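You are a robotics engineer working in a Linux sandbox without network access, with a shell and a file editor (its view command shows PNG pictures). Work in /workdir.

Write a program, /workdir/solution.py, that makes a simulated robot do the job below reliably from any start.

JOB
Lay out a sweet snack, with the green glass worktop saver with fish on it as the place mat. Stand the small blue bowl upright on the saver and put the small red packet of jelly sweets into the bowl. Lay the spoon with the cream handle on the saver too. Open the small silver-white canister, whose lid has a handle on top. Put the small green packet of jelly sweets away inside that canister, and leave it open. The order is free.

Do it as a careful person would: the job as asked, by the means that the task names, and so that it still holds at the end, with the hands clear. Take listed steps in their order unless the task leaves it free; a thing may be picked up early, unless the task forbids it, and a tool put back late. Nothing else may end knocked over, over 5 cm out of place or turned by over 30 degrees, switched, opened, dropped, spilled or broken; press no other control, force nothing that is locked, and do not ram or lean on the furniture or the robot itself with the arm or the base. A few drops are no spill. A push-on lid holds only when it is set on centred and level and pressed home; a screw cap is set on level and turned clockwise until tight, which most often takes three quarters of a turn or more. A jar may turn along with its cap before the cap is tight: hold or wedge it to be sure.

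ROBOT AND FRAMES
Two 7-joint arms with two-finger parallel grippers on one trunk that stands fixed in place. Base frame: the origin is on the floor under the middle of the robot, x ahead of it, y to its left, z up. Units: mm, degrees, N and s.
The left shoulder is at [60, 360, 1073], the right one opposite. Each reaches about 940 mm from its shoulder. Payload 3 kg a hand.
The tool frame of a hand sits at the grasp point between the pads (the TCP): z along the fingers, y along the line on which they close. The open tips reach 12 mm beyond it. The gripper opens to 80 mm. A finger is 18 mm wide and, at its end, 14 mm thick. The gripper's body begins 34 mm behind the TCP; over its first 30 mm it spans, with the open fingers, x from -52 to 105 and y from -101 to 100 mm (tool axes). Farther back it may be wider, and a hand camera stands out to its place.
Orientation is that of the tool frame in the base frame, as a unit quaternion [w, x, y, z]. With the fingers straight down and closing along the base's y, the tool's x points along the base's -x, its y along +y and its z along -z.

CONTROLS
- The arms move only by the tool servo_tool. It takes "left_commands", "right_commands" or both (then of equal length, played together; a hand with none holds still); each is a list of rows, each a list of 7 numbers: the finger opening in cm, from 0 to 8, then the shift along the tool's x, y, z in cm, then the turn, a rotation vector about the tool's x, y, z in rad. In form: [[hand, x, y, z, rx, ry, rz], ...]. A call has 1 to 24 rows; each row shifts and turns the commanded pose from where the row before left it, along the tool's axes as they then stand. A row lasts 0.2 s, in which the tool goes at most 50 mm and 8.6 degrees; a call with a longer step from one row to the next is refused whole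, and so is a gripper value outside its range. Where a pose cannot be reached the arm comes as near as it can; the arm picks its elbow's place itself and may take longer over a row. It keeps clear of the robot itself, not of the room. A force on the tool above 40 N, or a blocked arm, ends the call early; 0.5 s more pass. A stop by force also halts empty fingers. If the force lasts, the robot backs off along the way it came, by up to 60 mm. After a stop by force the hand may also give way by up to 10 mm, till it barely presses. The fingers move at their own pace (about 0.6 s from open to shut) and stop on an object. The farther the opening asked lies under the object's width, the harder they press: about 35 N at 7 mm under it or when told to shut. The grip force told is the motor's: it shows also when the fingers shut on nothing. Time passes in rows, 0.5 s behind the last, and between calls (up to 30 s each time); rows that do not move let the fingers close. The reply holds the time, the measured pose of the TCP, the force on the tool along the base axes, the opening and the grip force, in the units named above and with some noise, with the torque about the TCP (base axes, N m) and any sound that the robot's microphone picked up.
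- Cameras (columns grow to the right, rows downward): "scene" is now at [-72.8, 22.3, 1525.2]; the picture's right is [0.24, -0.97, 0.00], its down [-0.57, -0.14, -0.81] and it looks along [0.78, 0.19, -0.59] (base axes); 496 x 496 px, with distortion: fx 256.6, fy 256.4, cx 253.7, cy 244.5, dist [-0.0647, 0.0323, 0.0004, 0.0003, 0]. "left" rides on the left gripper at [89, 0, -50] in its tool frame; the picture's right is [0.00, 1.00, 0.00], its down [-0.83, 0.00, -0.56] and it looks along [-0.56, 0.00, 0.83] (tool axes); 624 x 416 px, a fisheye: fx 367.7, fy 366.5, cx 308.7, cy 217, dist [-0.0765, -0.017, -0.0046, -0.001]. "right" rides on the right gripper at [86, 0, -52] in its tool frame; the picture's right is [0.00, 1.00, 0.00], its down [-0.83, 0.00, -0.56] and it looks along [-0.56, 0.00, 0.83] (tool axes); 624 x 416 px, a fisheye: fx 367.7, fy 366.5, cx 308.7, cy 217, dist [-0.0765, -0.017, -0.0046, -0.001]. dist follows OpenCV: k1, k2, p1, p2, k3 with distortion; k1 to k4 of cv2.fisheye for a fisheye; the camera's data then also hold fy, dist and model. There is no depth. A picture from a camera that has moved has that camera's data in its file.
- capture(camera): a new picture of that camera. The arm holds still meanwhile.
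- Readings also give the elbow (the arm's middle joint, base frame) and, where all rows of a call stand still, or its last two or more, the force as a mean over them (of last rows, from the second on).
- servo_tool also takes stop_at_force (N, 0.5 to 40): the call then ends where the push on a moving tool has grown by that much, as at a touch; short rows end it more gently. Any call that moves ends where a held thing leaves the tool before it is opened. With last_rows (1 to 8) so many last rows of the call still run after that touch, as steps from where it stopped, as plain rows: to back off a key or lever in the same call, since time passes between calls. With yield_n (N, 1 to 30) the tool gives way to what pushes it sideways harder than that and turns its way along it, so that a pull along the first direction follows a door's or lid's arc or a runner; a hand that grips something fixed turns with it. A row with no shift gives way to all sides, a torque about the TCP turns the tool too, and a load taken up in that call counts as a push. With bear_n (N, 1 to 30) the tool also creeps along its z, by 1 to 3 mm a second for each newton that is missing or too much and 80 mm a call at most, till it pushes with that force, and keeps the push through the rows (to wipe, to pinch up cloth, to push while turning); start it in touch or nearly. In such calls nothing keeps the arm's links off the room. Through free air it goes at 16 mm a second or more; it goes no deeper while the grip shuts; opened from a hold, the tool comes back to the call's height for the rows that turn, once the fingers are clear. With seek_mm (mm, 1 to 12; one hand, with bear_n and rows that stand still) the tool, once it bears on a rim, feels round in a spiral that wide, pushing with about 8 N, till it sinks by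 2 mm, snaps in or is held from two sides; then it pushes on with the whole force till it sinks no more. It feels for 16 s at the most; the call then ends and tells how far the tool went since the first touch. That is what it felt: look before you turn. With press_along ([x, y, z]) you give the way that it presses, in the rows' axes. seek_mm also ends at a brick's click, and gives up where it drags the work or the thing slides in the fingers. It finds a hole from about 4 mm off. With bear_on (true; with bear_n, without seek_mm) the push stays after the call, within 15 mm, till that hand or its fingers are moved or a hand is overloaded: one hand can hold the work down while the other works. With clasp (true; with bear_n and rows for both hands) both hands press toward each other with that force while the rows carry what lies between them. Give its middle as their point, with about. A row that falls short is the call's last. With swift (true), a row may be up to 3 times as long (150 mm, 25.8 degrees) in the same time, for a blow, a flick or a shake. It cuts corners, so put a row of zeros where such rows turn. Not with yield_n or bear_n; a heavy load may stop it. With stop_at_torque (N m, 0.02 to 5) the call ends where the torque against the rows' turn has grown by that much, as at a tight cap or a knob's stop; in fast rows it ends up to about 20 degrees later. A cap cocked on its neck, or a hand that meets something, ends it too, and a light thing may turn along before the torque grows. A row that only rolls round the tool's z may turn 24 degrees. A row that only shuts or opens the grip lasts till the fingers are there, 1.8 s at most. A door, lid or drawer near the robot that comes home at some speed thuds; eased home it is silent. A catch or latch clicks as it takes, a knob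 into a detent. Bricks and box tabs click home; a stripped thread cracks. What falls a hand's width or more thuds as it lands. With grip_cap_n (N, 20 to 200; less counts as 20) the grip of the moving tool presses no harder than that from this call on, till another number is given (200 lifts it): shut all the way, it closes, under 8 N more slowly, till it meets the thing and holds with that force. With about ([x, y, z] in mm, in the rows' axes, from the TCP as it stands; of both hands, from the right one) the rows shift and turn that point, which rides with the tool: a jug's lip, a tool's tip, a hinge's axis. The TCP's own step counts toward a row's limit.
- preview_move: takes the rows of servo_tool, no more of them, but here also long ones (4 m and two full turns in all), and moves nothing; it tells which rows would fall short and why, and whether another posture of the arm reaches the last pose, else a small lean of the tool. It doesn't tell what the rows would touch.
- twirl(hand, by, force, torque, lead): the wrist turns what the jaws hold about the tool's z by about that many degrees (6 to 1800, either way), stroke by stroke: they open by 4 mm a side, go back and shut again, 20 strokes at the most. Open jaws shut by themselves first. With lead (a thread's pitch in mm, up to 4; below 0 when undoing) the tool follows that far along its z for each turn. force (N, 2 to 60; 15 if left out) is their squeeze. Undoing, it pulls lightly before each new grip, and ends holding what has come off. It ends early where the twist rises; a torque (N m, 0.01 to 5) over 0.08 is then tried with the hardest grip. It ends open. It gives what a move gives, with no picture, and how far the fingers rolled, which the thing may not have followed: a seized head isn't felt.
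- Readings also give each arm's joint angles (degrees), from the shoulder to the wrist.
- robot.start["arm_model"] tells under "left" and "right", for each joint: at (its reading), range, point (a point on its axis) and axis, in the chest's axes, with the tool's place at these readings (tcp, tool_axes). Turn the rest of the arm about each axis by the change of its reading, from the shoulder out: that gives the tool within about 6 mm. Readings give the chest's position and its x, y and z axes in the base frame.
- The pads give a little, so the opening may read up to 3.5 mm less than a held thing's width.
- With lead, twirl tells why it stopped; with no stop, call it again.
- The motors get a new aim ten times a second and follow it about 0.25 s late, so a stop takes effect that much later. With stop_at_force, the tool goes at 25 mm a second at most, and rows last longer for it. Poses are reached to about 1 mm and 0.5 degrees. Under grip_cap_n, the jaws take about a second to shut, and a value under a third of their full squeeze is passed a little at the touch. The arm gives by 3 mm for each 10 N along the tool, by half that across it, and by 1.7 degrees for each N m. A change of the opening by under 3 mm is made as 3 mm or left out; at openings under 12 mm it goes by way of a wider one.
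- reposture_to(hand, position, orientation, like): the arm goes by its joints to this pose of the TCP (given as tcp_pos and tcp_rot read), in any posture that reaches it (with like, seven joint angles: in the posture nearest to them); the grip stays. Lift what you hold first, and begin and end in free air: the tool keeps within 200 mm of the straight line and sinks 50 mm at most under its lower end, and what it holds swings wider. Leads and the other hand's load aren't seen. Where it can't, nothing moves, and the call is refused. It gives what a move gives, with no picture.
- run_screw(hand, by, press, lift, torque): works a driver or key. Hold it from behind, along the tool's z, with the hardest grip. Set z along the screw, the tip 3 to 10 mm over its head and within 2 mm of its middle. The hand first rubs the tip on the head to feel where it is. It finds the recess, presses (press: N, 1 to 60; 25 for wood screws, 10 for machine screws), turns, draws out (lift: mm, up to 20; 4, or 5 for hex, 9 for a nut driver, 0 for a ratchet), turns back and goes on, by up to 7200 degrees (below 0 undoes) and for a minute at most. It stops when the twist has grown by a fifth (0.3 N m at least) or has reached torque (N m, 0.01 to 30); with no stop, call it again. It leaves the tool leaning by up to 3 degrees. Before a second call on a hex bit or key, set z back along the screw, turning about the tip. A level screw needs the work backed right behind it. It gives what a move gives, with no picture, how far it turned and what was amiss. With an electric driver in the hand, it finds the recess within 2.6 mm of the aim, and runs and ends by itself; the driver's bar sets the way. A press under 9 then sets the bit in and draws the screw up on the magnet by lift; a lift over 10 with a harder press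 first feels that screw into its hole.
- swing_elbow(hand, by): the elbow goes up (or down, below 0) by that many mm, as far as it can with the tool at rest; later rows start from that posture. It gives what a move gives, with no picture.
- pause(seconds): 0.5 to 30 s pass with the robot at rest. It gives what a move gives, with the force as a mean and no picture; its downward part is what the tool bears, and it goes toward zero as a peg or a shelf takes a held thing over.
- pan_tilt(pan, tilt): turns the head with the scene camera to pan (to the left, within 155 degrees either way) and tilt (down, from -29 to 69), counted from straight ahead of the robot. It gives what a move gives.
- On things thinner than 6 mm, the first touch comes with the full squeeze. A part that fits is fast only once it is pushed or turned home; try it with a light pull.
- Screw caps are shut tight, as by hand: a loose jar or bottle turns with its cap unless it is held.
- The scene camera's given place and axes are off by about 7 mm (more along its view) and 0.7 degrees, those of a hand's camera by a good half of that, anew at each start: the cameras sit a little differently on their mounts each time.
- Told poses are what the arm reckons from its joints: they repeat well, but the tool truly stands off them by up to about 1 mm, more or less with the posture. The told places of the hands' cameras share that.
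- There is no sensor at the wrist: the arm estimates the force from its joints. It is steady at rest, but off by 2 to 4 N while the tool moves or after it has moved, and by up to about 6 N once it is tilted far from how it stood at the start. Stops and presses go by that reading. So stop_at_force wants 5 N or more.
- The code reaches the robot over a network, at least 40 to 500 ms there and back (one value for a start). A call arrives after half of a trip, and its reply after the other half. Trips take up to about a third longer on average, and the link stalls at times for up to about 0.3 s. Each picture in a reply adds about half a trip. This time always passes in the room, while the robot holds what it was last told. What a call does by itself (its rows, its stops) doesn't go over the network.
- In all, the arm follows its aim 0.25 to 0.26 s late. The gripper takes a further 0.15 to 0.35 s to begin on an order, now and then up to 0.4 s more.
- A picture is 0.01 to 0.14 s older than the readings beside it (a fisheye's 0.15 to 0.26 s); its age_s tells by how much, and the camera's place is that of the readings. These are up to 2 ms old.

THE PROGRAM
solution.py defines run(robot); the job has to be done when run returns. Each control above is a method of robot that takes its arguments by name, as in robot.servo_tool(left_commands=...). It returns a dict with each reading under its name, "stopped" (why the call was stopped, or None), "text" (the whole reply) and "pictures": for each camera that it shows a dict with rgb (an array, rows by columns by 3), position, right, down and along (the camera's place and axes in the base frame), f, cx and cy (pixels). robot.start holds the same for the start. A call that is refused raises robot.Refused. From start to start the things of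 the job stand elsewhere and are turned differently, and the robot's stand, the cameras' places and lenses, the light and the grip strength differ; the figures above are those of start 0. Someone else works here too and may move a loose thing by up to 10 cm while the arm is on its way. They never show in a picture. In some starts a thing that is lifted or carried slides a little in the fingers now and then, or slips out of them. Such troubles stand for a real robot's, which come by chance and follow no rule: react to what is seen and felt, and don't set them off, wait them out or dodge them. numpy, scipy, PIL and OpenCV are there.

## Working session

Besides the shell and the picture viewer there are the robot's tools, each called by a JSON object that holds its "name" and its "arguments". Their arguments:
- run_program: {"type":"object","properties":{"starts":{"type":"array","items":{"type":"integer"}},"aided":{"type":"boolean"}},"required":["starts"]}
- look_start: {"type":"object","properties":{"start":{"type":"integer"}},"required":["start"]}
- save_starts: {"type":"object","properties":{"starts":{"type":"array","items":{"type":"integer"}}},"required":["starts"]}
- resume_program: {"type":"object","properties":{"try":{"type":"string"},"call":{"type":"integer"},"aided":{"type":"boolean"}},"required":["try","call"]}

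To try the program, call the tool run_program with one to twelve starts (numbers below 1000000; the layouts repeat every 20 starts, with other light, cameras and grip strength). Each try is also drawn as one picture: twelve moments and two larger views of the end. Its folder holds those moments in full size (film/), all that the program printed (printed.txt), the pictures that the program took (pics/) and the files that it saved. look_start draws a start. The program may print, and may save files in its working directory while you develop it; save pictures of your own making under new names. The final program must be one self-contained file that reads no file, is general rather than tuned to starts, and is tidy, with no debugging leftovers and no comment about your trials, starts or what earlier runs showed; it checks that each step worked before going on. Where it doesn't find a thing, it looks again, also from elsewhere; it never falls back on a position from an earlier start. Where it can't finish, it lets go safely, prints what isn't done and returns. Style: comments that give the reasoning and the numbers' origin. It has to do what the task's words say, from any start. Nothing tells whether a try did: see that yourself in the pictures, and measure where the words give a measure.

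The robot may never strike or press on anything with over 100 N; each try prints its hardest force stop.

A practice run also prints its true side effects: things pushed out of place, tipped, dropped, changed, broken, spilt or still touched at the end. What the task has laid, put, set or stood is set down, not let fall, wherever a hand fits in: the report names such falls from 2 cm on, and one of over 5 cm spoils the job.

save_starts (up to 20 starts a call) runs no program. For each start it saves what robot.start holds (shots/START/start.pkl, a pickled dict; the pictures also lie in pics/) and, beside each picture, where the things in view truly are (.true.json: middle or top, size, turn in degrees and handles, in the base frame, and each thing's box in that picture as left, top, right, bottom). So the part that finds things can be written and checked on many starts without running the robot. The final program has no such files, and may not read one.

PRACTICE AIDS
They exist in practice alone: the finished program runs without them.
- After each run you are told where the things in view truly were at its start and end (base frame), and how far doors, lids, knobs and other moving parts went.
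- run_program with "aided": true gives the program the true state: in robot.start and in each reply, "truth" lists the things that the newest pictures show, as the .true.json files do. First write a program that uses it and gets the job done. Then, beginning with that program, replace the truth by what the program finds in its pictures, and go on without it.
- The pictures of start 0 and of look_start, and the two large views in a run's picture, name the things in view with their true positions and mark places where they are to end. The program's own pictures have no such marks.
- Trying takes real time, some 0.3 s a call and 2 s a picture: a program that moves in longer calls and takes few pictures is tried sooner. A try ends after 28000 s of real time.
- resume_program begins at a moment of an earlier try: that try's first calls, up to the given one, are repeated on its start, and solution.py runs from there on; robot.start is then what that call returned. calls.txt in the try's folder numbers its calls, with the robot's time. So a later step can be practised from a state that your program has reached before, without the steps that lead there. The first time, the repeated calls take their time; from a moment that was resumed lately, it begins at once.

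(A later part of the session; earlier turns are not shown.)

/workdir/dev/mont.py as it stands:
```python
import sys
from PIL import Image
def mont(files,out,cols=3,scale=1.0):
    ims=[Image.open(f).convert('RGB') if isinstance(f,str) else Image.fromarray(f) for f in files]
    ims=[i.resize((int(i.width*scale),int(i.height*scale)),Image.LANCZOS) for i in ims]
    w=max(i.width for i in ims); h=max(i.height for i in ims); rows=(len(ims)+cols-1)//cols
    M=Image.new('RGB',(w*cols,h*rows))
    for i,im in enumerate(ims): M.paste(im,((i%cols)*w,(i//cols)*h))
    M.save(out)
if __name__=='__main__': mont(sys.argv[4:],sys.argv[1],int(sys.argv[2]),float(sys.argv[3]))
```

View /workdir/v/a.png

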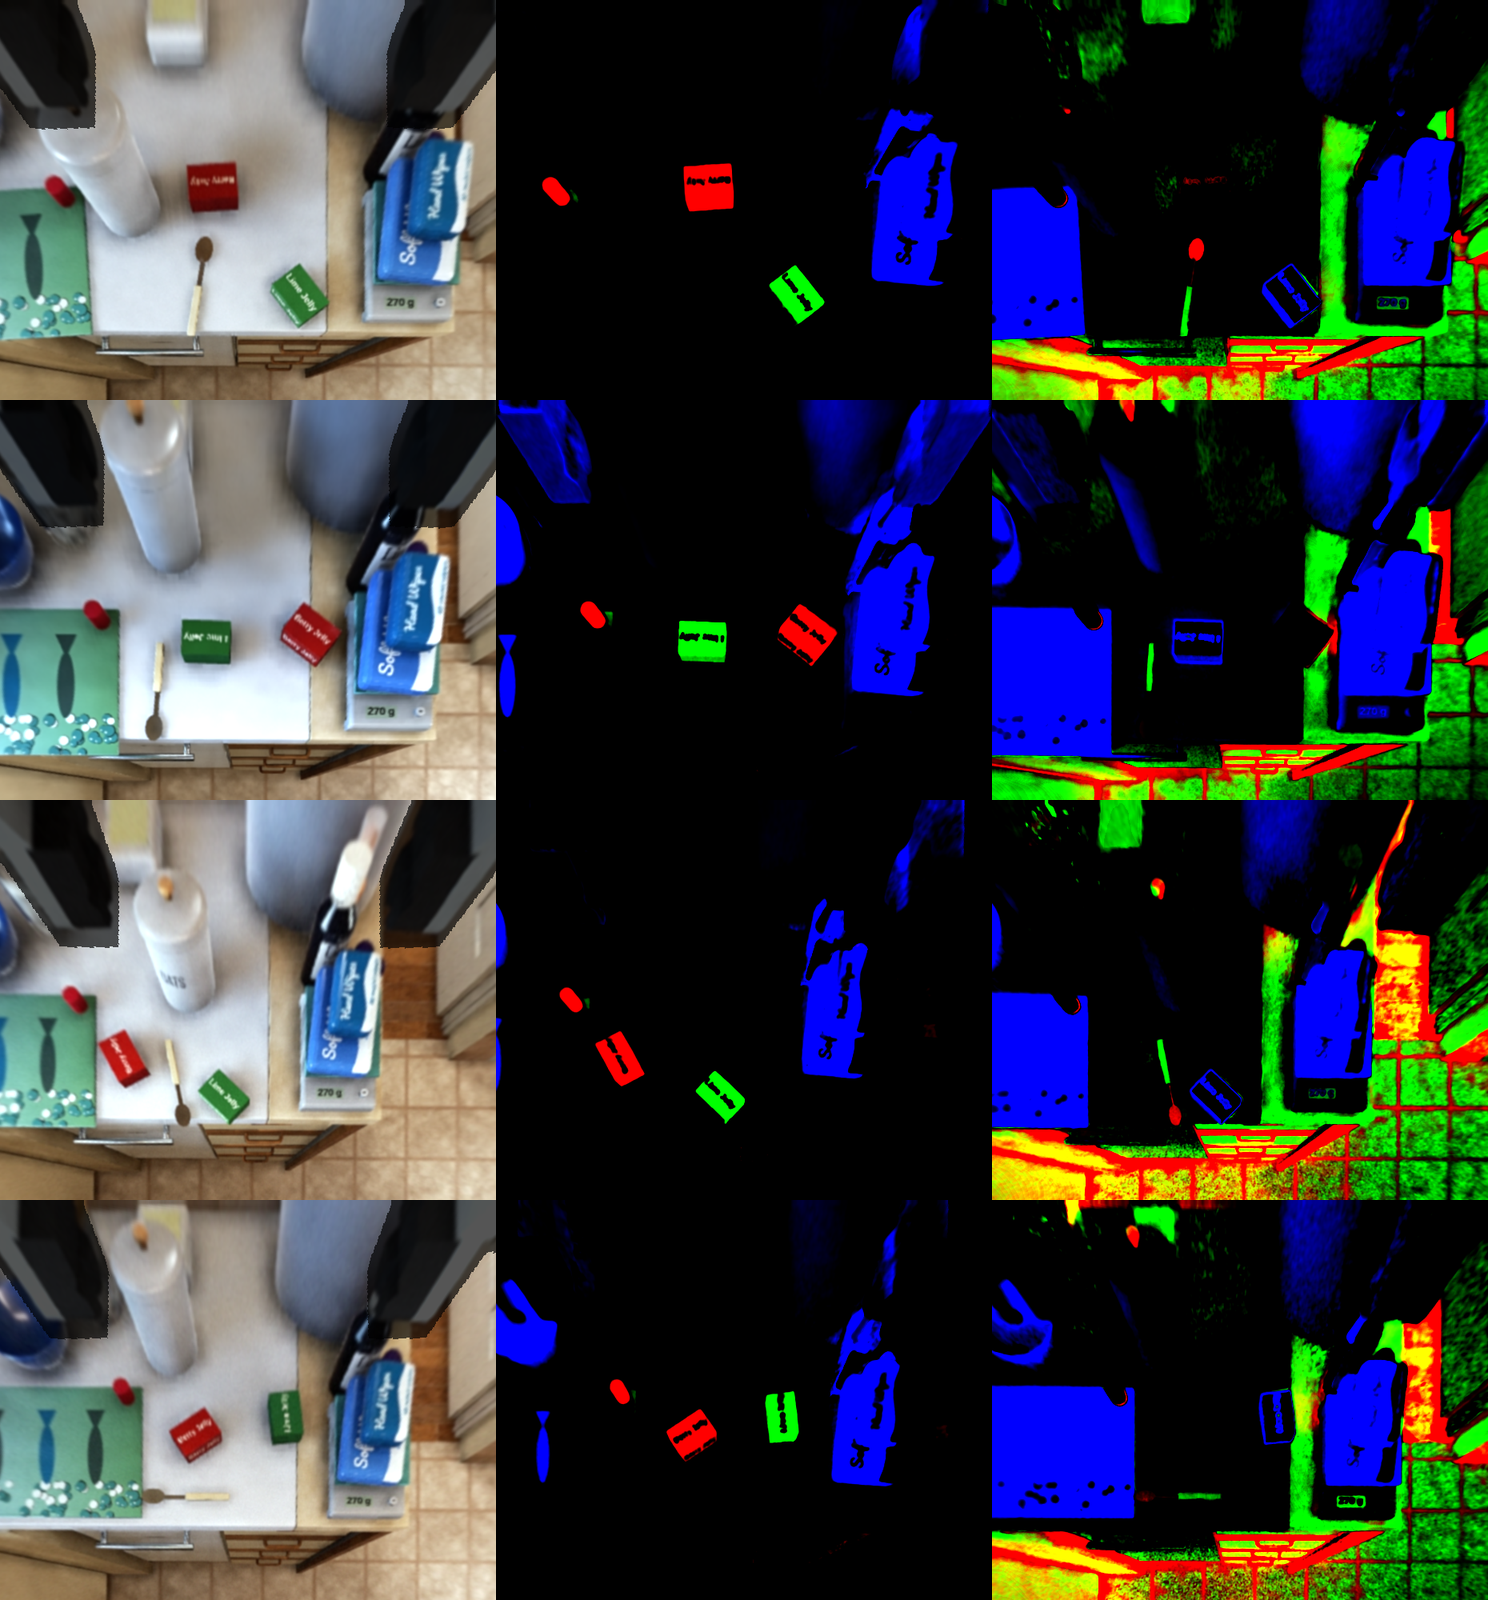

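```bash
cd /workdir && ls -la . src dev runs shots | head -120 && cat src/a_head.py
```

```text
.:
total 44
drwxr-xr-x  9 agent agent 4096 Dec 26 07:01 .
drwxr-xr-x 22 root  root  4096 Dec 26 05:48 ..
drwxr-xr-x  2 agent agent 4096 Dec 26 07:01 dev
drwxr-xr-x  2 agent agent 4096 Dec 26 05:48 pics
drwxr-xr-x  7 agent agent 4096 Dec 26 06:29 runs
drwxr-xr-x 42 agent agent 4096 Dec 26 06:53 shots
-rw-r--r--  1 agent agent 4699 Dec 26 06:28 solution.py
drwxr-xr-x  2 agent agent 4096 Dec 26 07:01 src
drwxr-xr-x  3 agent agent 4096 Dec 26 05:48 start0
drwxr-xr-x  2 agent agent 4096 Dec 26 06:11 v

dev:
total 68
drwxr-xr-x 2 agent agent 4096 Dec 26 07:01 .
drwxr-xr-x 9 agent agent 4096 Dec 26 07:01 ..
-rw-r--r-- 1 agent agent 2383 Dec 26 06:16 base.py
-rw-r--r-- 1 agent agent 1426 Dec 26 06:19 cam.py
-rw-r--r-- 1 agent agent  927 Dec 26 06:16 e1.py
-rw-r--r-- 1 agent agent 1346 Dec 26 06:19 e2.py
-rw-r--r-- 1 agent agent 2316 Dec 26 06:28 e3.py
-rw-r--r-- 1 agent agent  566 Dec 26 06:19 mont.py
-rw-r--r-- 1 agent agent  912 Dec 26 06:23 t1.py
-rw-r--r-- 1 agent agent  855 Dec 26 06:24 t2.py
-rw-r--r-- 1 agent agent  622 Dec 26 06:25 t3.py
-rw-r--r-- 1 agent agent 2630 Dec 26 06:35 t4.py
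-rw-r--r-- 1 agent agent 1301 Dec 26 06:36 t5.py
-rw-r--r-- 1 agent agent  971 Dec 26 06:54 t6.py
-rw-r--r-- 1 agent agent 2688 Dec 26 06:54 t7.py
-rw-r--r-- 1 agent agent 2737 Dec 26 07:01 tp.py
-rw-r--r-- 1 agent agent  627 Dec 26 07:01 tq.py

runs:
total 28
drwxr-xr-x 7 agent agent 4096 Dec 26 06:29 .
drwxr-xr-x 9 agent agent 4096 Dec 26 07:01 ..
drwxr-xr-x 3 agent agent 4096 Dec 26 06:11 002_start7
drwxr-xr-x 4 agent agent 4096 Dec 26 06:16 003_start0
drwxr-xr-x 4 agent agent 4096 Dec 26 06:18 004_start0
drwxr-xr-x 4 agent agent 4096 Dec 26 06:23 005_start0
drwxr-xr-x 4 agent agent 4096 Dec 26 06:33 006_start0

shots:
total 168
drwxr-xr-x 42 agent agent 4096 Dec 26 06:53 .
drwxr-xr-x  9 agent agent 4096 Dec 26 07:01 ..
drwxr-xr-x  3 agent agent 4096 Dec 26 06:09 0
drwxr-xr-x  3 agent agent 4096 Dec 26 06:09 1
drwxr-xr-x  3 agent agent 4096 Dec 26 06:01 10
drwxr-xr-x  3 agent agent 4096 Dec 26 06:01 11
drwxr-xr-x  3 agent agent 4096 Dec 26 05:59 12
drwxr-xr-x  3 agent agent 4096 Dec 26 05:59 13
drwxr-xr-x  3 agent agent 4096 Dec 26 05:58 14
drwxr-xr-x  3 agent agent 4096 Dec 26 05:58 15
drwxr-xr-x  3 agent agent 4096 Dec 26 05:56 16
drwxr-xr-x  3 agent agent 4096 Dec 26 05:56 17
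drwxr-xr-x  3 agent agent 4096 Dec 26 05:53 18
drwxr-xr-x  3 agent agent 4096 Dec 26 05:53 19
drwxr-xr-x  3 agent agent 4096 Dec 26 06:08 2
drwxr-xr-x  3 agent agent 4096 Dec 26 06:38 20
drwxr-xr-x  3 agent agent 4096 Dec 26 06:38 21
drwxr-xr-x  3 agent agent 4096 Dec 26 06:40 22
drwxr-xr-x  3 agent agent 4096 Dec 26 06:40 23
drwxr-xr-x  3 agent agent 4096 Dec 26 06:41 24
drwxr-xr-x  3 agent agent 4096 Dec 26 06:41 25
drwxr-xr-x  3 agent agent 4096 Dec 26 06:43 26
drwxr-xr-x  3 agent agent 4096 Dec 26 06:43 27
drwxr-xr-x  3 agent agent 4096 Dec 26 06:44 28
drwxr-xr-x  3 agent agent 4096 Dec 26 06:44 29
drwxr-xr-x  3 agent agent 4096 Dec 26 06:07 3
drwxr-xr-x  3 agent agent 4096 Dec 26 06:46 30
drwxr-xr-x  3 agent agent 4096 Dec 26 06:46 31
drwxr-xr-x  3 agent agent 4096 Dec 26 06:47 32
drwxr-xr-x  3 agent agent 4096 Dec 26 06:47 33
drwxr-xr-x  3 agent agent 4096 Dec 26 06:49 34
drwxr-xr-x  3 agent agent 4096 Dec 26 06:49 35
drwxr-xr-x  3 agent agent 4096 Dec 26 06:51 36
drwxr-xr-x  3 agent agent 4096 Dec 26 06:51 37
drwxr-xr-x  3 agent agent 4096 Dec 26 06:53 38
drwxr-xr-x  3 agent agent 4096 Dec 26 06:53 39
drwxr-xr-x  3 agent agent 4096 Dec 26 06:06 4
drwxr-xr-x  3 agent agent 4096 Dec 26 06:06 5
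drwxr-xr-x  3 agent agent 4096 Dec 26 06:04 6
drwxr-xr-x  3 agent agent 4096 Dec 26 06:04 7
drwxr-xr-x  3 agent agent 4096 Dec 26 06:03 8
drwxr-xr-x  3 agent agent 4096 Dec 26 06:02 9

src:
total 32
drwxr-xr-x 2 agent agent  4096 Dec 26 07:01 .
drwxr-xr-x 9 agent agent  4096 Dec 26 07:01 ..
-rw-r--r-- 1 agent agent  6650 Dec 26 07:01 a_head.py
-rw-r--r-- 1 agent agent 12453 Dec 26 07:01 b_see.py
"""Lay out a snack on the worktop saver and put the spare packet away in the canister.

Things are found in the hand cameras by fitting their known shapes to their colours.  A small
planner picks the hand, the grasp and the way from a model of the arm's reach and of the hand's
outline.  Every step is judged from a new picture and done again if it did not work.
Units are mm and degrees, in the base frame.
"""
from itertools import product

import cv2
import numpy as np
from scipy.ndimage import map_coordinates
from scipy.optimize import minimize
from scipy.spatial.transform import Rotation

# ---------------------------------------------------------------- the things, as measured

TOP = 910.0                          # height of the worktop
SAVER = (270.0, 400.0, 6.0)
PACKET = (85.0, 60.0, 30.0)
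SPOON = (181.0, 32.0, 9.0)           # x runs toward the scoop
HANDLE = (88.0, 13.0, 9.0)           # the spoon's cream half
BOWL = (150.0, 150.0, 56.0)
BOWL_FLARE = 21.0                    # lean of the bowl's wall at the rim
CANISTER = (106.0, 106.0, 135.0)
RIM = TOP + CANISTER[2]
LID = (112.0, 112.0, 26.0)           # without its knob
LID_SKIRT = 14.0                     # so far it reaches down over the canister
KNOB = (22.0, 22.0, 12.0)
KNOB_RISE = 38.0                     # middle of the knob over the lid's lower edge
BOTTLE_TOP = (32.0, 32.0, 30.0)
JAR = (100.0, 100.0, 150.0)          # the glass jar with the wooden lid


# ---------------------------------------------------------------- geometry

def turn(axis, degrees):
    """Rotation matrix about x (0), y (1) or z (2); for an array of angles, one for each."""
    angle = np.radians(np.asarray(degrees, float))
    i, j = (axis + 1) % 3, (axis + 2) % 3
    m = np.zeros(angle.shape + (3, 3))
    m[..., axis, axis] = 1
    m[..., i, i] = m[..., j, j] = np.cos(angle)
    m[..., j, i] = np.sin(angle)
    m[..., i, j] = -np.sin(angle)
    return m


def heading(vector):
    return np.degrees(np.arctan2(vector[..., 1], vector[..., 0]))


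def wrap(degrees):
    return (degrees + 180) % 360 - 180


DOWN = np.diag([1.0, -1.0, -1.0])


def tool_axes(pose):
    """A pose is (x, y, z, yaw, tilt, roll).  Yaw is where the hand's camera side faces, tilt
    swings the fingers toward that side, and roll swings them along the line they close on."""
    return turn(2, pose[..., 3]) @ turn(1, -pose[..., 4]) @ turn(0, pose[..., 5]) @ DOWN


def shifted(pose, up=0.0, back=0.0):
    """The pose raised, and drawn back along the fingers."""
    out = np.array(pose, float)
    out[..., :3] -= back * tool_axes(out)[..., 2]
    out[..., 2] += up
    return out


class Solid:
    """A box, or a cylinder about its own z."""
    CUBE = np.array(list(product((-1.0, 1.0), repeat=3)))
    DRUM = np.array([(np.cos(a), np.sin(a), z) for z in (-1, 1) for a in np.arange(24) * np.pi / 12])

    def __init__(self, centre, size, axes=np.eye(3), rounded=False):
        self.centre = np.array(centre, float)
        self.size = np.array(size, float)
        self.axes = axes
        self.rounded = rounded

    @classmethod
    def standing(cls, x, y, foot, size, yaw=0.0, rounded=False):
        return cls((x, y, foot + size[2] / 2), size, turn(2, yaw), rounded)

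    @classmethod
    def between(cls, low, high):
        return cls(np.add(low, high) / 2, np.abs(np.subtract(high, low)))

    @property
    def yaw(self):
        return heading(self.axes[:, 0])

    @property
    def foot(self):
        return self.corners()[:, 2].min()

    @property
    def top(self):
        return self.corners()[:, 2].max()

    def corners(self):
        return self.centre + ((self.DRUM if self.rounded else self.CUBE) * self.size / 2) @ self.axes.T

    def skin(self, spacing=16.0):
        """Points all over the surface."""
        ticks = [np.linspace(-1, 1, int(np.ceil(s / spacing)) + 1) for s in self.size]
        unit = np.array([p for p in product(*ticks) if np.abs(p).max() == 1])
        if self.rounded:
            flat = unit[:, :2]
            flat *= np.abs(flat).max(1, keepdims=True) / (np.linalg.norm(flat, axis=1, keepdims=True) + 1e-9)
        return self.centre + (unit * self.size / 2) @ self.axes.T

    def distance(self, points):
        """Signed distance of points from the surface."""
        local = np.abs((points - self.centre) @ self.axes)
        x, y, z = np.moveaxis(local, -1, 0)
        a, b, c = self.size / 2
        gaps = (np.hypot(x, y) - a, z - c) if self.rounded else (x - a, y - b, z - c)
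        return np.sqrt(sum(np.maximum(g, 0) ** 2 for g in gaps)) + np.minimum(np.maximum.reduce(gaps), 0)

    def inset(self, points):
        """How far the outermost of these points lies inside the outline, seen from above."""
        flat = Solid(self.centre, (*self.size[:2], 1e4), self.axes, self.rounded)
        return -flat.distance(points).max(-1)

    def out_of(self, pose):
        """This solid, given in the tool frame, with the tool at that pose."""
        axes = tool_axes(pose)
        return Solid(pose[:3] + axes @ self.centre, self.size, axes @ self.axes, self.rounded)

    def into(self, pose):
        axes = tool_axes(pose).T
        return Solid(axes @ (self.centre - pose[:3]), self.size, axes @ self.axes, self.rounded)


def finger_parts(opening):
    """Pad, bend and root of both fingers in the tool frame: they thicken outward to 26 mm."""
    spans = ((0, 15, 12, -6), (7, 22, -6, -14), (13, 26, -14, -34))
    return [Solid.between((-10, side * (opening / 2 + inner), front), (10, side * (opening / 2 + outer), back))
            for side in (-1, 1) for inner, outer, front, back in spans]


# The rest of the hand in the tool frame: shell, the small box on its back, camera with its stalk.
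SHELL = Solid.between((-21, -101, -34), (21, 101, -114))
HAND_PARTS = (SHELL, Solid.between((-53, -20, -46), (-21, 20, -86)), Solid.between((21, -18, -50), (108, 18, -88)))


def fixtures(corner):
    """What stands round the white worktop, measured from its near right corner."""
    x, y = corner
    return {
        "worktop": Solid.between((x, y - 260, 0), (x + 620, y + 1400, TOP)),
        "scale": Solid.between((x + 18, y - 220, TOP), (x + 275, y - 56, TOP + 72)),
        "wipes": Solid.between((x + 120, y - 180, TOP), (x + 265, y - 88, TOP + 103)),
        "bottles": Solid.between((x + 260, y - 160, TOP), (x + 385, y - 56, TOP + 180)),
        "crock": Solid.standing(x + 512, y - 83, TOP, (310, 310, 350), rounded=True),
        "kettle": Solid.standing(x + 117, y + 1014, TOP, (240, 240, 260), rounded=True),
        "cupboard": Solid.between((x + 280, y + 300, TOP + 440), (x + 620, y + 1400, TOP + 1200)),
    }
```

```bash
cd /workdir && cat src/b_see.py && cat dev/tp.py && cat dev/base.py
```

```text
# ---------------------------------------------------------------- seeing

def fisheye(picture, directions):
    """Pixels of a hand camera for directions in the base frame."""
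    x, y, z = np.moveaxis(directions @ np.array([picture["right"], picture["down"], picture["along"]]).T, -1, 0)
    radius = np.hypot(x, y) + 1e-9
    angle = np.arctan2(radius, z)
    scale = angle * np.polyval([*picture["dist"][::-1], 1], angle * angle) / radius
    return np.stack([picture["f"] * scale * x + picture["cx"], picture["fy"] * scale * y + picture["cy"]], -1)


def mounting_error(picture, pose, opening):
    """Shift of a hand camera from its told place, in tool axes.

    The black pads are in every picture and their place is known, so the camera is shifted until
    their outline lies on the dark-to-light edges.  That ties it to the very point that grasps.
    """
    edges = (((9, 1.5, 9.7), (9, 9.6, 9.7), (0, 0, 1), 5),           # from, to, outward, samples
             ((9, 9.6, 9.7), (9, 9.6, -4.4), (0, 1, 0), 8),
             ((9, 9.6, -4.4), (-9, 8.8, -5.1), (0, 1, 0), 8),
             ((-9, 8.8, -5.1), (-9, 1.5, -5.1), (-1, 0, 0), 5))
    points = np.vstack([np.linspace(a, b, n + 2)[1:-1] for a, b, _, n in edges]) + (0, opening / 2, 0)
    outward = np.vstack([np.tile(out, (n, 1)) for _, _, out, n in edges])
    points, outward = (np.vstack([v, v * (1, -1, 1)]) for v in (points, outward))
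    axes = tool_axes(pose)
    light = np.log(picture["rgb"].mean(2) + 20)

    def light_at(spots, shifts):
        uv = fisheye(picture, pose[:3] + (spots - shifts[:, None]) @ axes.T - picture["position"])
        return map_coordinates(light, [uv[..., 1], uv[..., 0]], order=1, mode="nearest")

    best = np.zeros(3)
    for span, count, across in ((12, 17, 1.2), (1.5, 7, 0.5), (0.5, 7, 0.35)):
        shifts = best + np.array(list(product(np.linspace(-span, span, count), repeat=3)))
        step = light_at(points + across * outward, shifts) - light_at(points - across * outward, shifts)
        best = shifts[np.clip(step, -1, 1).mean(1).argmax()]
    return best


def ramp(values, zero, one):
    return np.clip((values - zero) / (one - zero), 0, 1)


class View:
    """A hand picture redrawn as if its camera looked straight down, so that edges are straight.

    Colours are logarithms taken against the white worktop, which cancels brightness and cast:
    light is log G, red is log R/G and blue is log B/G.
    """
    FOCAL, HALF = 300.0, 500          # pixels: about the lens's own sharpness, out to 59 degrees

    def __init__(self, picture, pose, opening, shift):
        self.eye = picture["position"] + tool_axes(pose) @ shift
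        rgb = cv2.GaussianBlur(picture["rgb"].astype(np.float32), (0, 0), 0.7)
        rows, cols = np.indices(rgb.shape[:2])
        clear = (np.hypot(cols - picture["cx"], rows - picture["cy"]) < 0.9 * picture["f"]).astype(np.uint8)
        for part in finger_parts(opening) + [SHELL]:
            uv = fisheye(picture, part.out_of(pose).corners() - self.eye)
            hull = cv2.convexHull(uv.round().astype(np.int32))
            if part is SHELL:         # its edge bows down and out of the picture in the middle
                edge = np.linspace((22, -101, -34), (22, 101, -34), 15) @ tool_axes(pose).T + pose[:3]
                uv = fisheye(picture, edge - self.eye)
                hull = np.vstack([uv, uv[[-1, 0]] + (0, 999)]).round().astype(np.int32)
            cv2.fillPoly(clear, [hull], 0)
        clear = cv2.erode(clear, np.ones((7, 7), np.uint8), borderValue=0)

        # The mapping is smooth, so every eighth pixel of it is enough.
        ticks = self.HALF - (np.arange(self.HALF // 4) * 8 + 3.5)
        ahead, left = np.meshgrid(ticks, ticks, indexing="ij")
        coarse = fisheye(picture, np.dstack([ahead, left, np.full_like(ahead, -self.FOCAL)]))
        source = cv2.resize(coarse.astype(np.float32), None, fx=8, fy=8)
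        seen = cv2.remap(clear, source, None, cv2.INTER_NEAREST)
        col, row, width, height = cv2.boundingRect(seen)
        crop = np.s_[row:row + height, col:col + width]
        self.nadir = self.HALF - np.array([col, row])
        self.valid = seen[crop] > 0
        r, g, b = cv2.split(np.log(cv2.remap(rgb, source[crop], None, cv2.INTER_LINEAR) + 8))
        colour = np.dstack([g, r - g, b - g])
        grey = colour[self.valid & (np.abs(r - g) < 0.14) & (np.abs(b - g) < 0.12) & (g > 4.3)][::7]
        white = np.median(grey, axis=0) if len(grey) > 200 else (5.18, 0.02, 0.04)     # else the usual white
        self.light, self.red, self.blue = cv2.split(colour - np.float32(white))

    def pixels(self, points):
        offset = points - self.eye
        return self.nadir - offset[:, 1::-1] * self.FOCAL / np.maximum(-offset[:, 2:], 5)

    def place(self, pixel, height):
        return self.eye[:2] + (self.nadir - pixel)[::-1] * (self.eye[2] - height) / self.FOCAL

    def outline(self, solid, rim=0):
        """Window of the view round a solid, the share of each pixel it covers, its whole area."""
        hull = cv2.convexHull(self.pixels(solid.corners()).astype(np.float32))[:, 0]
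        bounds = self.valid.shape[::-1]
        low = np.clip(hull.min(0).astype(int) - 1 - rim, 0, np.subtract(bounds, 1))
        high = np.clip(hull.max(0).astype(int) + 3 + rim, low + 1, bounds)
        mask = np.zeros((high - low)[::-1], np.uint8)
        cv2.fillConvexPoly(mask, ((hull - low) * 16).round().astype(np.int32), 255, cv2.LINE_AA, 4)
        return np.s_[low[1]:high[1], low[0]:high[0]], mask * np.float32(1 / 255), cv2.contourArea(hull)

    def hide(self, solid):
        """Leave out of account what this solid covers."""
        window, mask, _ = self.outline(solid, 3)
        self.valid[window] &= cv2.dilate(mask, np.ones((5, 5), np.uint8)) == 0

    def mean(self, values, solid):
        """Mean of the values over what shows of a solid, and the share of it that shows."""
        window, mask, area = self.outline(solid)
        mask *= self.valid[window]
        return float((values[window] * mask).sum() / (mask.sum() + 1e-6)), float(mask.sum() / (area + 1e-6))

    def fit(self, evidence, shape, start, steps):
        """Move shape(values) until it covers the most evidence and the least else.

        Gives the solid and its merit: the evidence within it less that in a band around it.
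        """
        gain = (2 * evidence - 1) * self.valid

        def cost(values):
            window, mask, _ = self.outline(shape(*values))
            return -float((gain[window] * mask).sum())

        simplex = np.vstack([start, start + np.diag(steps)])
        options = {"initial_simplex": simplex, "xatol": 0.3, "fatol": 1e9, "maxfev": 160}
        solid = shape(*minimize(cost, start, method="Nelder-Mead", options=options).x)
        window, mask, _ = self.outline(solid, 8)
        band = (cv2.dilate(mask, np.ones((15, 15), np.uint8)) - cv2.dilate(mask, np.ones((3, 3), np.uint8)))
        band *= self.valid[window]
        return solid, self.mean(evidence, solid)[0] - float((evidence[window] * band).sum() / (band.sum() + 1e-6))

    def find(self, evidence, shapes, allowed, least_merit, least_shown=0.6):
        """Best fit of one of the shapes (functions of x, y, yaw) to a blob of evidence, or None."""
        blobs = cv2.morphologyEx(((evidence > 0.5) & self.valid).astype(np.uint8), cv2.MORPH_CLOSE, np.ones((3, 3)))
        contours = cv2.findContours(blobs, cv2.RETR_EXTERNAL, cv2.CHAIN_APPROX_SIMPLE)[0]
        best, best_merit = None, least_merit
        for contour, shape in product([c for c in contours if len(c) > 5], shapes):
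            middle, (wide, high), angle = cv2.minAreaRect(contour)
            sample = shape(0, 0, 0)
            x, y = self.place(np.array(middle), sample.centre[2])
            yaw = 90 - angle if wide > high else -angle           # of the blob's long side
            yaw += 90 * (sample.size[1] > sample.size[0])
            ratio = cv2.contourArea(contour) / self.outline(shape(x, y, yaw))[2]
            if not (0.55 * least_shown < ratio < 1.9 and allowed(x, y)):
                continue
            step = sample.size[:2].min() / 8 + 1
            if sample.rounded:
                fits = [self.fit(evidence, lambda x, y: shape(x, y, 0), np.array([x, y]), (step, step))]
            else:       # seen aslant, a box's blob may be longest across the box
                turns = (0, 60, 120) if sample.size[2] > 20 else (0,)
                fits = [self.fit(evidence, shape, np.array([x, y, yaw + t]), (step, step, 10)) for t in turns]
            for solid, merit in fits:
                if merit > best_merit and self.mean(evidence, solid)[1] >= least_shown:
                    best, best_merit = solid, merit
        return best

    # Each limit below lies about midway between a thing's colour and that of what lies around it.

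    def reddish(self):
        return ramp(self.red, 0.6, 1.1)

    def greenish(self):
        """The packet's leaf green: the saver's green has far more blue in it."""
        return ramp(self.red, -0.2, -0.45) * ramp(self.blue, -0.36, -0.56)

    def sea_green(self):
        return ramp(self.red, -0.08, -0.2) * ramp(self.blue, -0.62, -0.48) * ramp(self.light, -1.8, -1.4)

    def bluish(self):
        """The bowl's inside, which is nearly black at the bottom."""
        return np.maximum(ramp(self.blue - self.red, 0.3, 0.6) * ramp(self.blue, 0.12, 0.3),
                          ramp(self.light, -1.3, -1.7) * ramp(self.blue - self.red, -0.1, 0.1))

    def wooden(self):
        return (ramp(self.red - self.blue, 0.3, 0.6) * ramp(self.red, 0.1, 0.2) * ramp(self.red, 0.9, 0.7)
                * ramp(self.blue, -0.15, -0.3))

    def cream(self):
        """Yellowish without being brown or green, and no darker than the surroundings."""
        around = cv2.medianBlur(np.clip(self.light * 60 + 180, 0, 255).astype(np.uint8), 45) / np.float32(60) - 3
        return (ramp(-self.blue - self.red, 0.03, 0.09) * ramp(self.blue, -0.04, -0.1)
                * ramp(self.red, -0.14, -0.04) * ramp(self.light - around, -0.12, 0.04))

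    def dark(self):
        return ramp(self.light, -0.4, -0.8)


def boxes(size, foot):
    return lambda x, y, yaw: Solid.standing(x, y, foot, size, yaw)


def drums(size, foot):
    return lambda x, y, yaw: Solid.standing(x, y, foot, size, rounded=True)


def find_corner(view):
    """Near right corner of the white worktop: white inside, the floor before it, beige beside it."""
    xs, ys = np.arange(400, 900, 2.0), np.arange(-520, 100, 2.0)
    grid = np.dstack([*np.meshgrid(xs, ys, indexing="ij"), np.full((len(xs), len(ys)), TOP)])
    uv = view.pixels(grid.reshape(-1, 3)).reshape(len(xs), len(ys), 2).astype(np.float32)
    white = ramp(np.abs(view.red - view.blue), 0.24, 0.12) * ramp(view.light, -0.9, -0.6)
    total = cv2.integral(cv2.remap((2 * white - 1) * view.valid, uv, None, cv2.INTER_NEAREST))
    i, j = np.ogrid[20:len(xs) - 100, 20:len(ys) - 100]

    def mean(i0, i1, j0, j1):
        area = (i1 - i0) * (j1 - j0)
        return (total[i + i1, j + j1] - total[i + i0, j + j1] - total[i + i1, j + j0] + total[i + i0, j + j0]) / area

    front = mean(0, 15, 0, 100) - mean(-15, 0, 0, 100)
    seam = mean(0, 100, 0, 15) - mean(0, 100, -15, 0)
    row, col = np.unravel_index((front + seam).argmax(), front.shape)
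    if min(front[row, col], seam[row, col]) < 0.9:        # of 2 for a flawless edge
        return None
    return np.array([xs[row + 20], ys[col + 20]]) - 1


def spoon_part(spoon, at, size):
    return Solid(spoon.centre + at * spoon.axes[:, 0], size, spoon.axes)


def find_spoon(view, feet, allowed):
    """The cream handle gives the line; the steel, darker than any ground here, gives the way."""
    handle = view.find(view.cream(), [boxes(HANDLE, foot) for foot in feet], allowed, 0.5, 0.75)
    if handle is None:
        return None
    steel = ramp(view.light, -0.15, -0.6) * ramp(view.red, -0.15, -0.05) * ramp(view.red, 0.7, 0.5)
    options = []
    for yaw in (handle.yaw, handle.yaw + 180):
        axes = turn(2, yaw)
        spoon = Solid(handle.centre + (SPOON[0] - HANDLE[0]) / 2 * axes[:, 0], SPOON, axes)
        neck, scoop = spoon_part(spoon, 18, (36, 5, 1)), spoon_part(spoon, 66, (30, 18, 1))
        options.append((view.mean(steel, neck)[0] + view.mean(steel, scoop)[0] / 2, spoon))
    merit, spoon = max(options, key=lambda option: option[0])
    return spoon if merit > 0.3 else None

import pickle,sys,json,time; sys.path.insert(0,'dev')
exec(open('src/a_head.py').read()+open('src/b_see.py').read())
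from mont import mont
from collections import defaultdict
def truth(s):
    th={}
    for k in (s%20,s%20+20):
      for c in ['scene','left','right']:
        for t in json.load(open(f'shots/{k}/pics/000_{c}.true.json'))['things']:
            if 'size' in t: th[(t['name'],tuple(t['centre']))]=t
    return list(th.values())
def pose_of(d,c):
    w,x,y,z=d[c+'_tcp_rot']; e=Rotation.from_matrix(Rotation.from_quat([x,y,z,w]).as_matrix()@DOWN).as_euler('ZYX',degrees=True)
    return np.r_[d[c+'_tcp_pos'],e[0],-e[1],e[2]]
if __name__=='__main__':
  err=defaultdict(list); T=defaultdict(float)
  for s in range(40):
    d=pickle.load(open(f'shots/{s}/start.pkl','rb')); tr=truth(s); line=f'{s:2d}'
    for c in ['left','right']:
        pic=d['pictures'][c]; pose=pose_of(d,c)
        t=time.time(); sh=mounting_error(pic,pose,80); T['cal']+=time.time()-t
        t=time.time(); v=View(pic,pose,80,sh); T['view']+=time.time()-t
        ok=lambda x,y: 480<x<1050 and -350<y<620
        pk=[boxes(z,TOP) for z in (PACKET,(85,30,60),(60,30,85))]
        F={'saver':(lambda: v.find(v.sea_green(),[boxes(SAVER,TOP)],ok,.5),'glass worktop saver'),
           'spoon':(lambda: find_spoon(v,[TOP],ok),'dessert spoon'),
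           'knob':(lambda: v.find(v.wooden(),[drums((21,21,6),1066)],ok,.5),'canister'),
           'bowl':(lambda: v.find(v.bluish(),[drums((148,148,1),965)],ok,.5),'cereal bowl'),
           'red':(lambda: v.find(v.reddish(),pk,ok,.6),'jelly packet'),
           'green':(lambda: v.find(v.greenish(),pk,ok,.6),'jelly packet'),
           'cap':(lambda: v.find(v.reddish(),[drums(BOTTLE_TOP,916)],ok,.6),'bottle top')}
        line+=' |'
        for k,(f,name) in F.items():
            t=time.time(); r=f(); T[k]+=time.time()-t
            if r is None: line+=f' {k[0]}{k[-1]}  - '; continue
            cs=[t for t in tr if t['name']==name]
            if not cs: line+=f' {k[0]}{k[-1]}  ? '; continue
            t=min(cs,key=lambda t:np.linalg.norm(r.centre[:2]-t['centre'][:2])); e=r.centre[:2]-t['centre'][:2]
            ey=0 if r.rounded else (wrap(r.yaw-t['yaw']) if k=='spoon' else wrap(2*(r.yaw-t['yaw']))/2)
            err[k].append([*e,ey]); line+=f' {k[0]}{k[-1]}{np.linalg.norm(e):3.0f}'+('!' if abs(ey)>5 or (k in('red','green') and r.size[2]!=30) else ' ')
        t=time.time(); co=find_corner(v); T['corner']+=time.time()-t
        line+=' '+(str(co.astype(int)) if co is not None else '-').ljust(11)
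    print(line)
  for k,e in err.items(): e=np.array(e); print(k,len(e),np.median(e,0).round(1),np.percentile(abs(e),90,axis=0).round(1))
  print({k:round(v/80,3) for k,v in T.items()})
import numpy as np, cv2, pickle, time
from scipy.spatial.transform import Rotation as Rot

def quat_to_R(q): return Rot.from_quat([q[1],q[2],q[3],q[0]]).as_matrix()
def R_to_quat(R):
    x,y,z,w=Rot.from_matrix(R).as_quat(); return [float(w),float(x),float(y),float(z)]
def rot(axis,deg):
    v=np.zeros(3); v['xyz'.index(axis)]=np.radians(deg); return Rot.from_rotvec(v).as_matrix()
DOWN=np.diag([1.,-1.,-1.])   # camera on the far (+x) side
def tool(yaw,tilt=0,roll=0):
    """yaw: where the camera side points; tilt>0: fingers lean toward camera side (camera goes up)"""
    return rot('z',yaw)@rot('y',-tilt)@rot('x',roll)@DOWN
class Arm:
    def __init__(s,robot,side):
        s.r=robot; s.side=side; s.grip=8.0; s.take(robot.start)
    def take(s,rep):
        s.rep=rep; s.p=np.array(rep[s.side+'_tcp_pos'],float); s.R=quat_to_R(rep[s.side+'_tcp_rot'])
        s.width=rep[s.side+'_width']; s.q=rep[s.side+'_joint angles']; s.F=np.array(rep[s.side+'_ft_force'])
    def rows(s,way,step=40,turn=8):
        p,R=s.p,s.R; rows=[]
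        for p1,R1 in way:
            p1=np.array(p1,float); rv=Rot.from_matrix(R.T@R1).as_rotvec()
            n=max(1,int(np.ceil(max(np.linalg.norm(p1-p)/step,np.degrees(np.linalg.norm(rv))/turn))))
            d=(p1-p)/n; dR=Rot.from_rotvec(rv/n).as_matrix()
            for i in range(n):
                rows.append([s.grip]+list(map(float,R.T@d/10))+list(map(float,rv/n))); R=R@dR
            p=p1
        return rows
    def go(s,*way,step=40,turn=8,**kw):
        rows=s.rows(way,step,turn)
        for i in range(0,len(rows),24):
            rep=s.r.servo_tool(**{s.side+'_commands':rows[i:i+24]},**kw); s.take(rep)
            if rep['stopped']: break
        print(s.side,'go',np.round(way[-1][0],1),'err',np.round(s.p-way[-1][0],1),round(np.degrees(Rot.from_matrix(s.R.T@way[-1][1]).magnitude()),2),'q',s.q,'F',s.F,'w',s.width,'t',rep['time'],rep['stopped'] or '',list(rep.get('pictures',{})))
        return rep
    def hand(s,mm,n=1,**kw):
        s.grip=mm/10; rep=s.r.servo_tool(**{s.side+'_commands':[[s.grip,0,0,0,0,0,0]]*n},**kw); s.take(rep)
        print(s.side,'hand',mm,'->',s.width,rep[s.side+'_gripper_force'],s.F,rep['stopped'] or ''); return rep
    def look(s,name=None):
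        rep=s.r.capture(camera=s.side); s.last=rep
        if name: pickle.dump(rep,open(name+'.pkl','wb'))
        return rep['pictures'][s.side]
```

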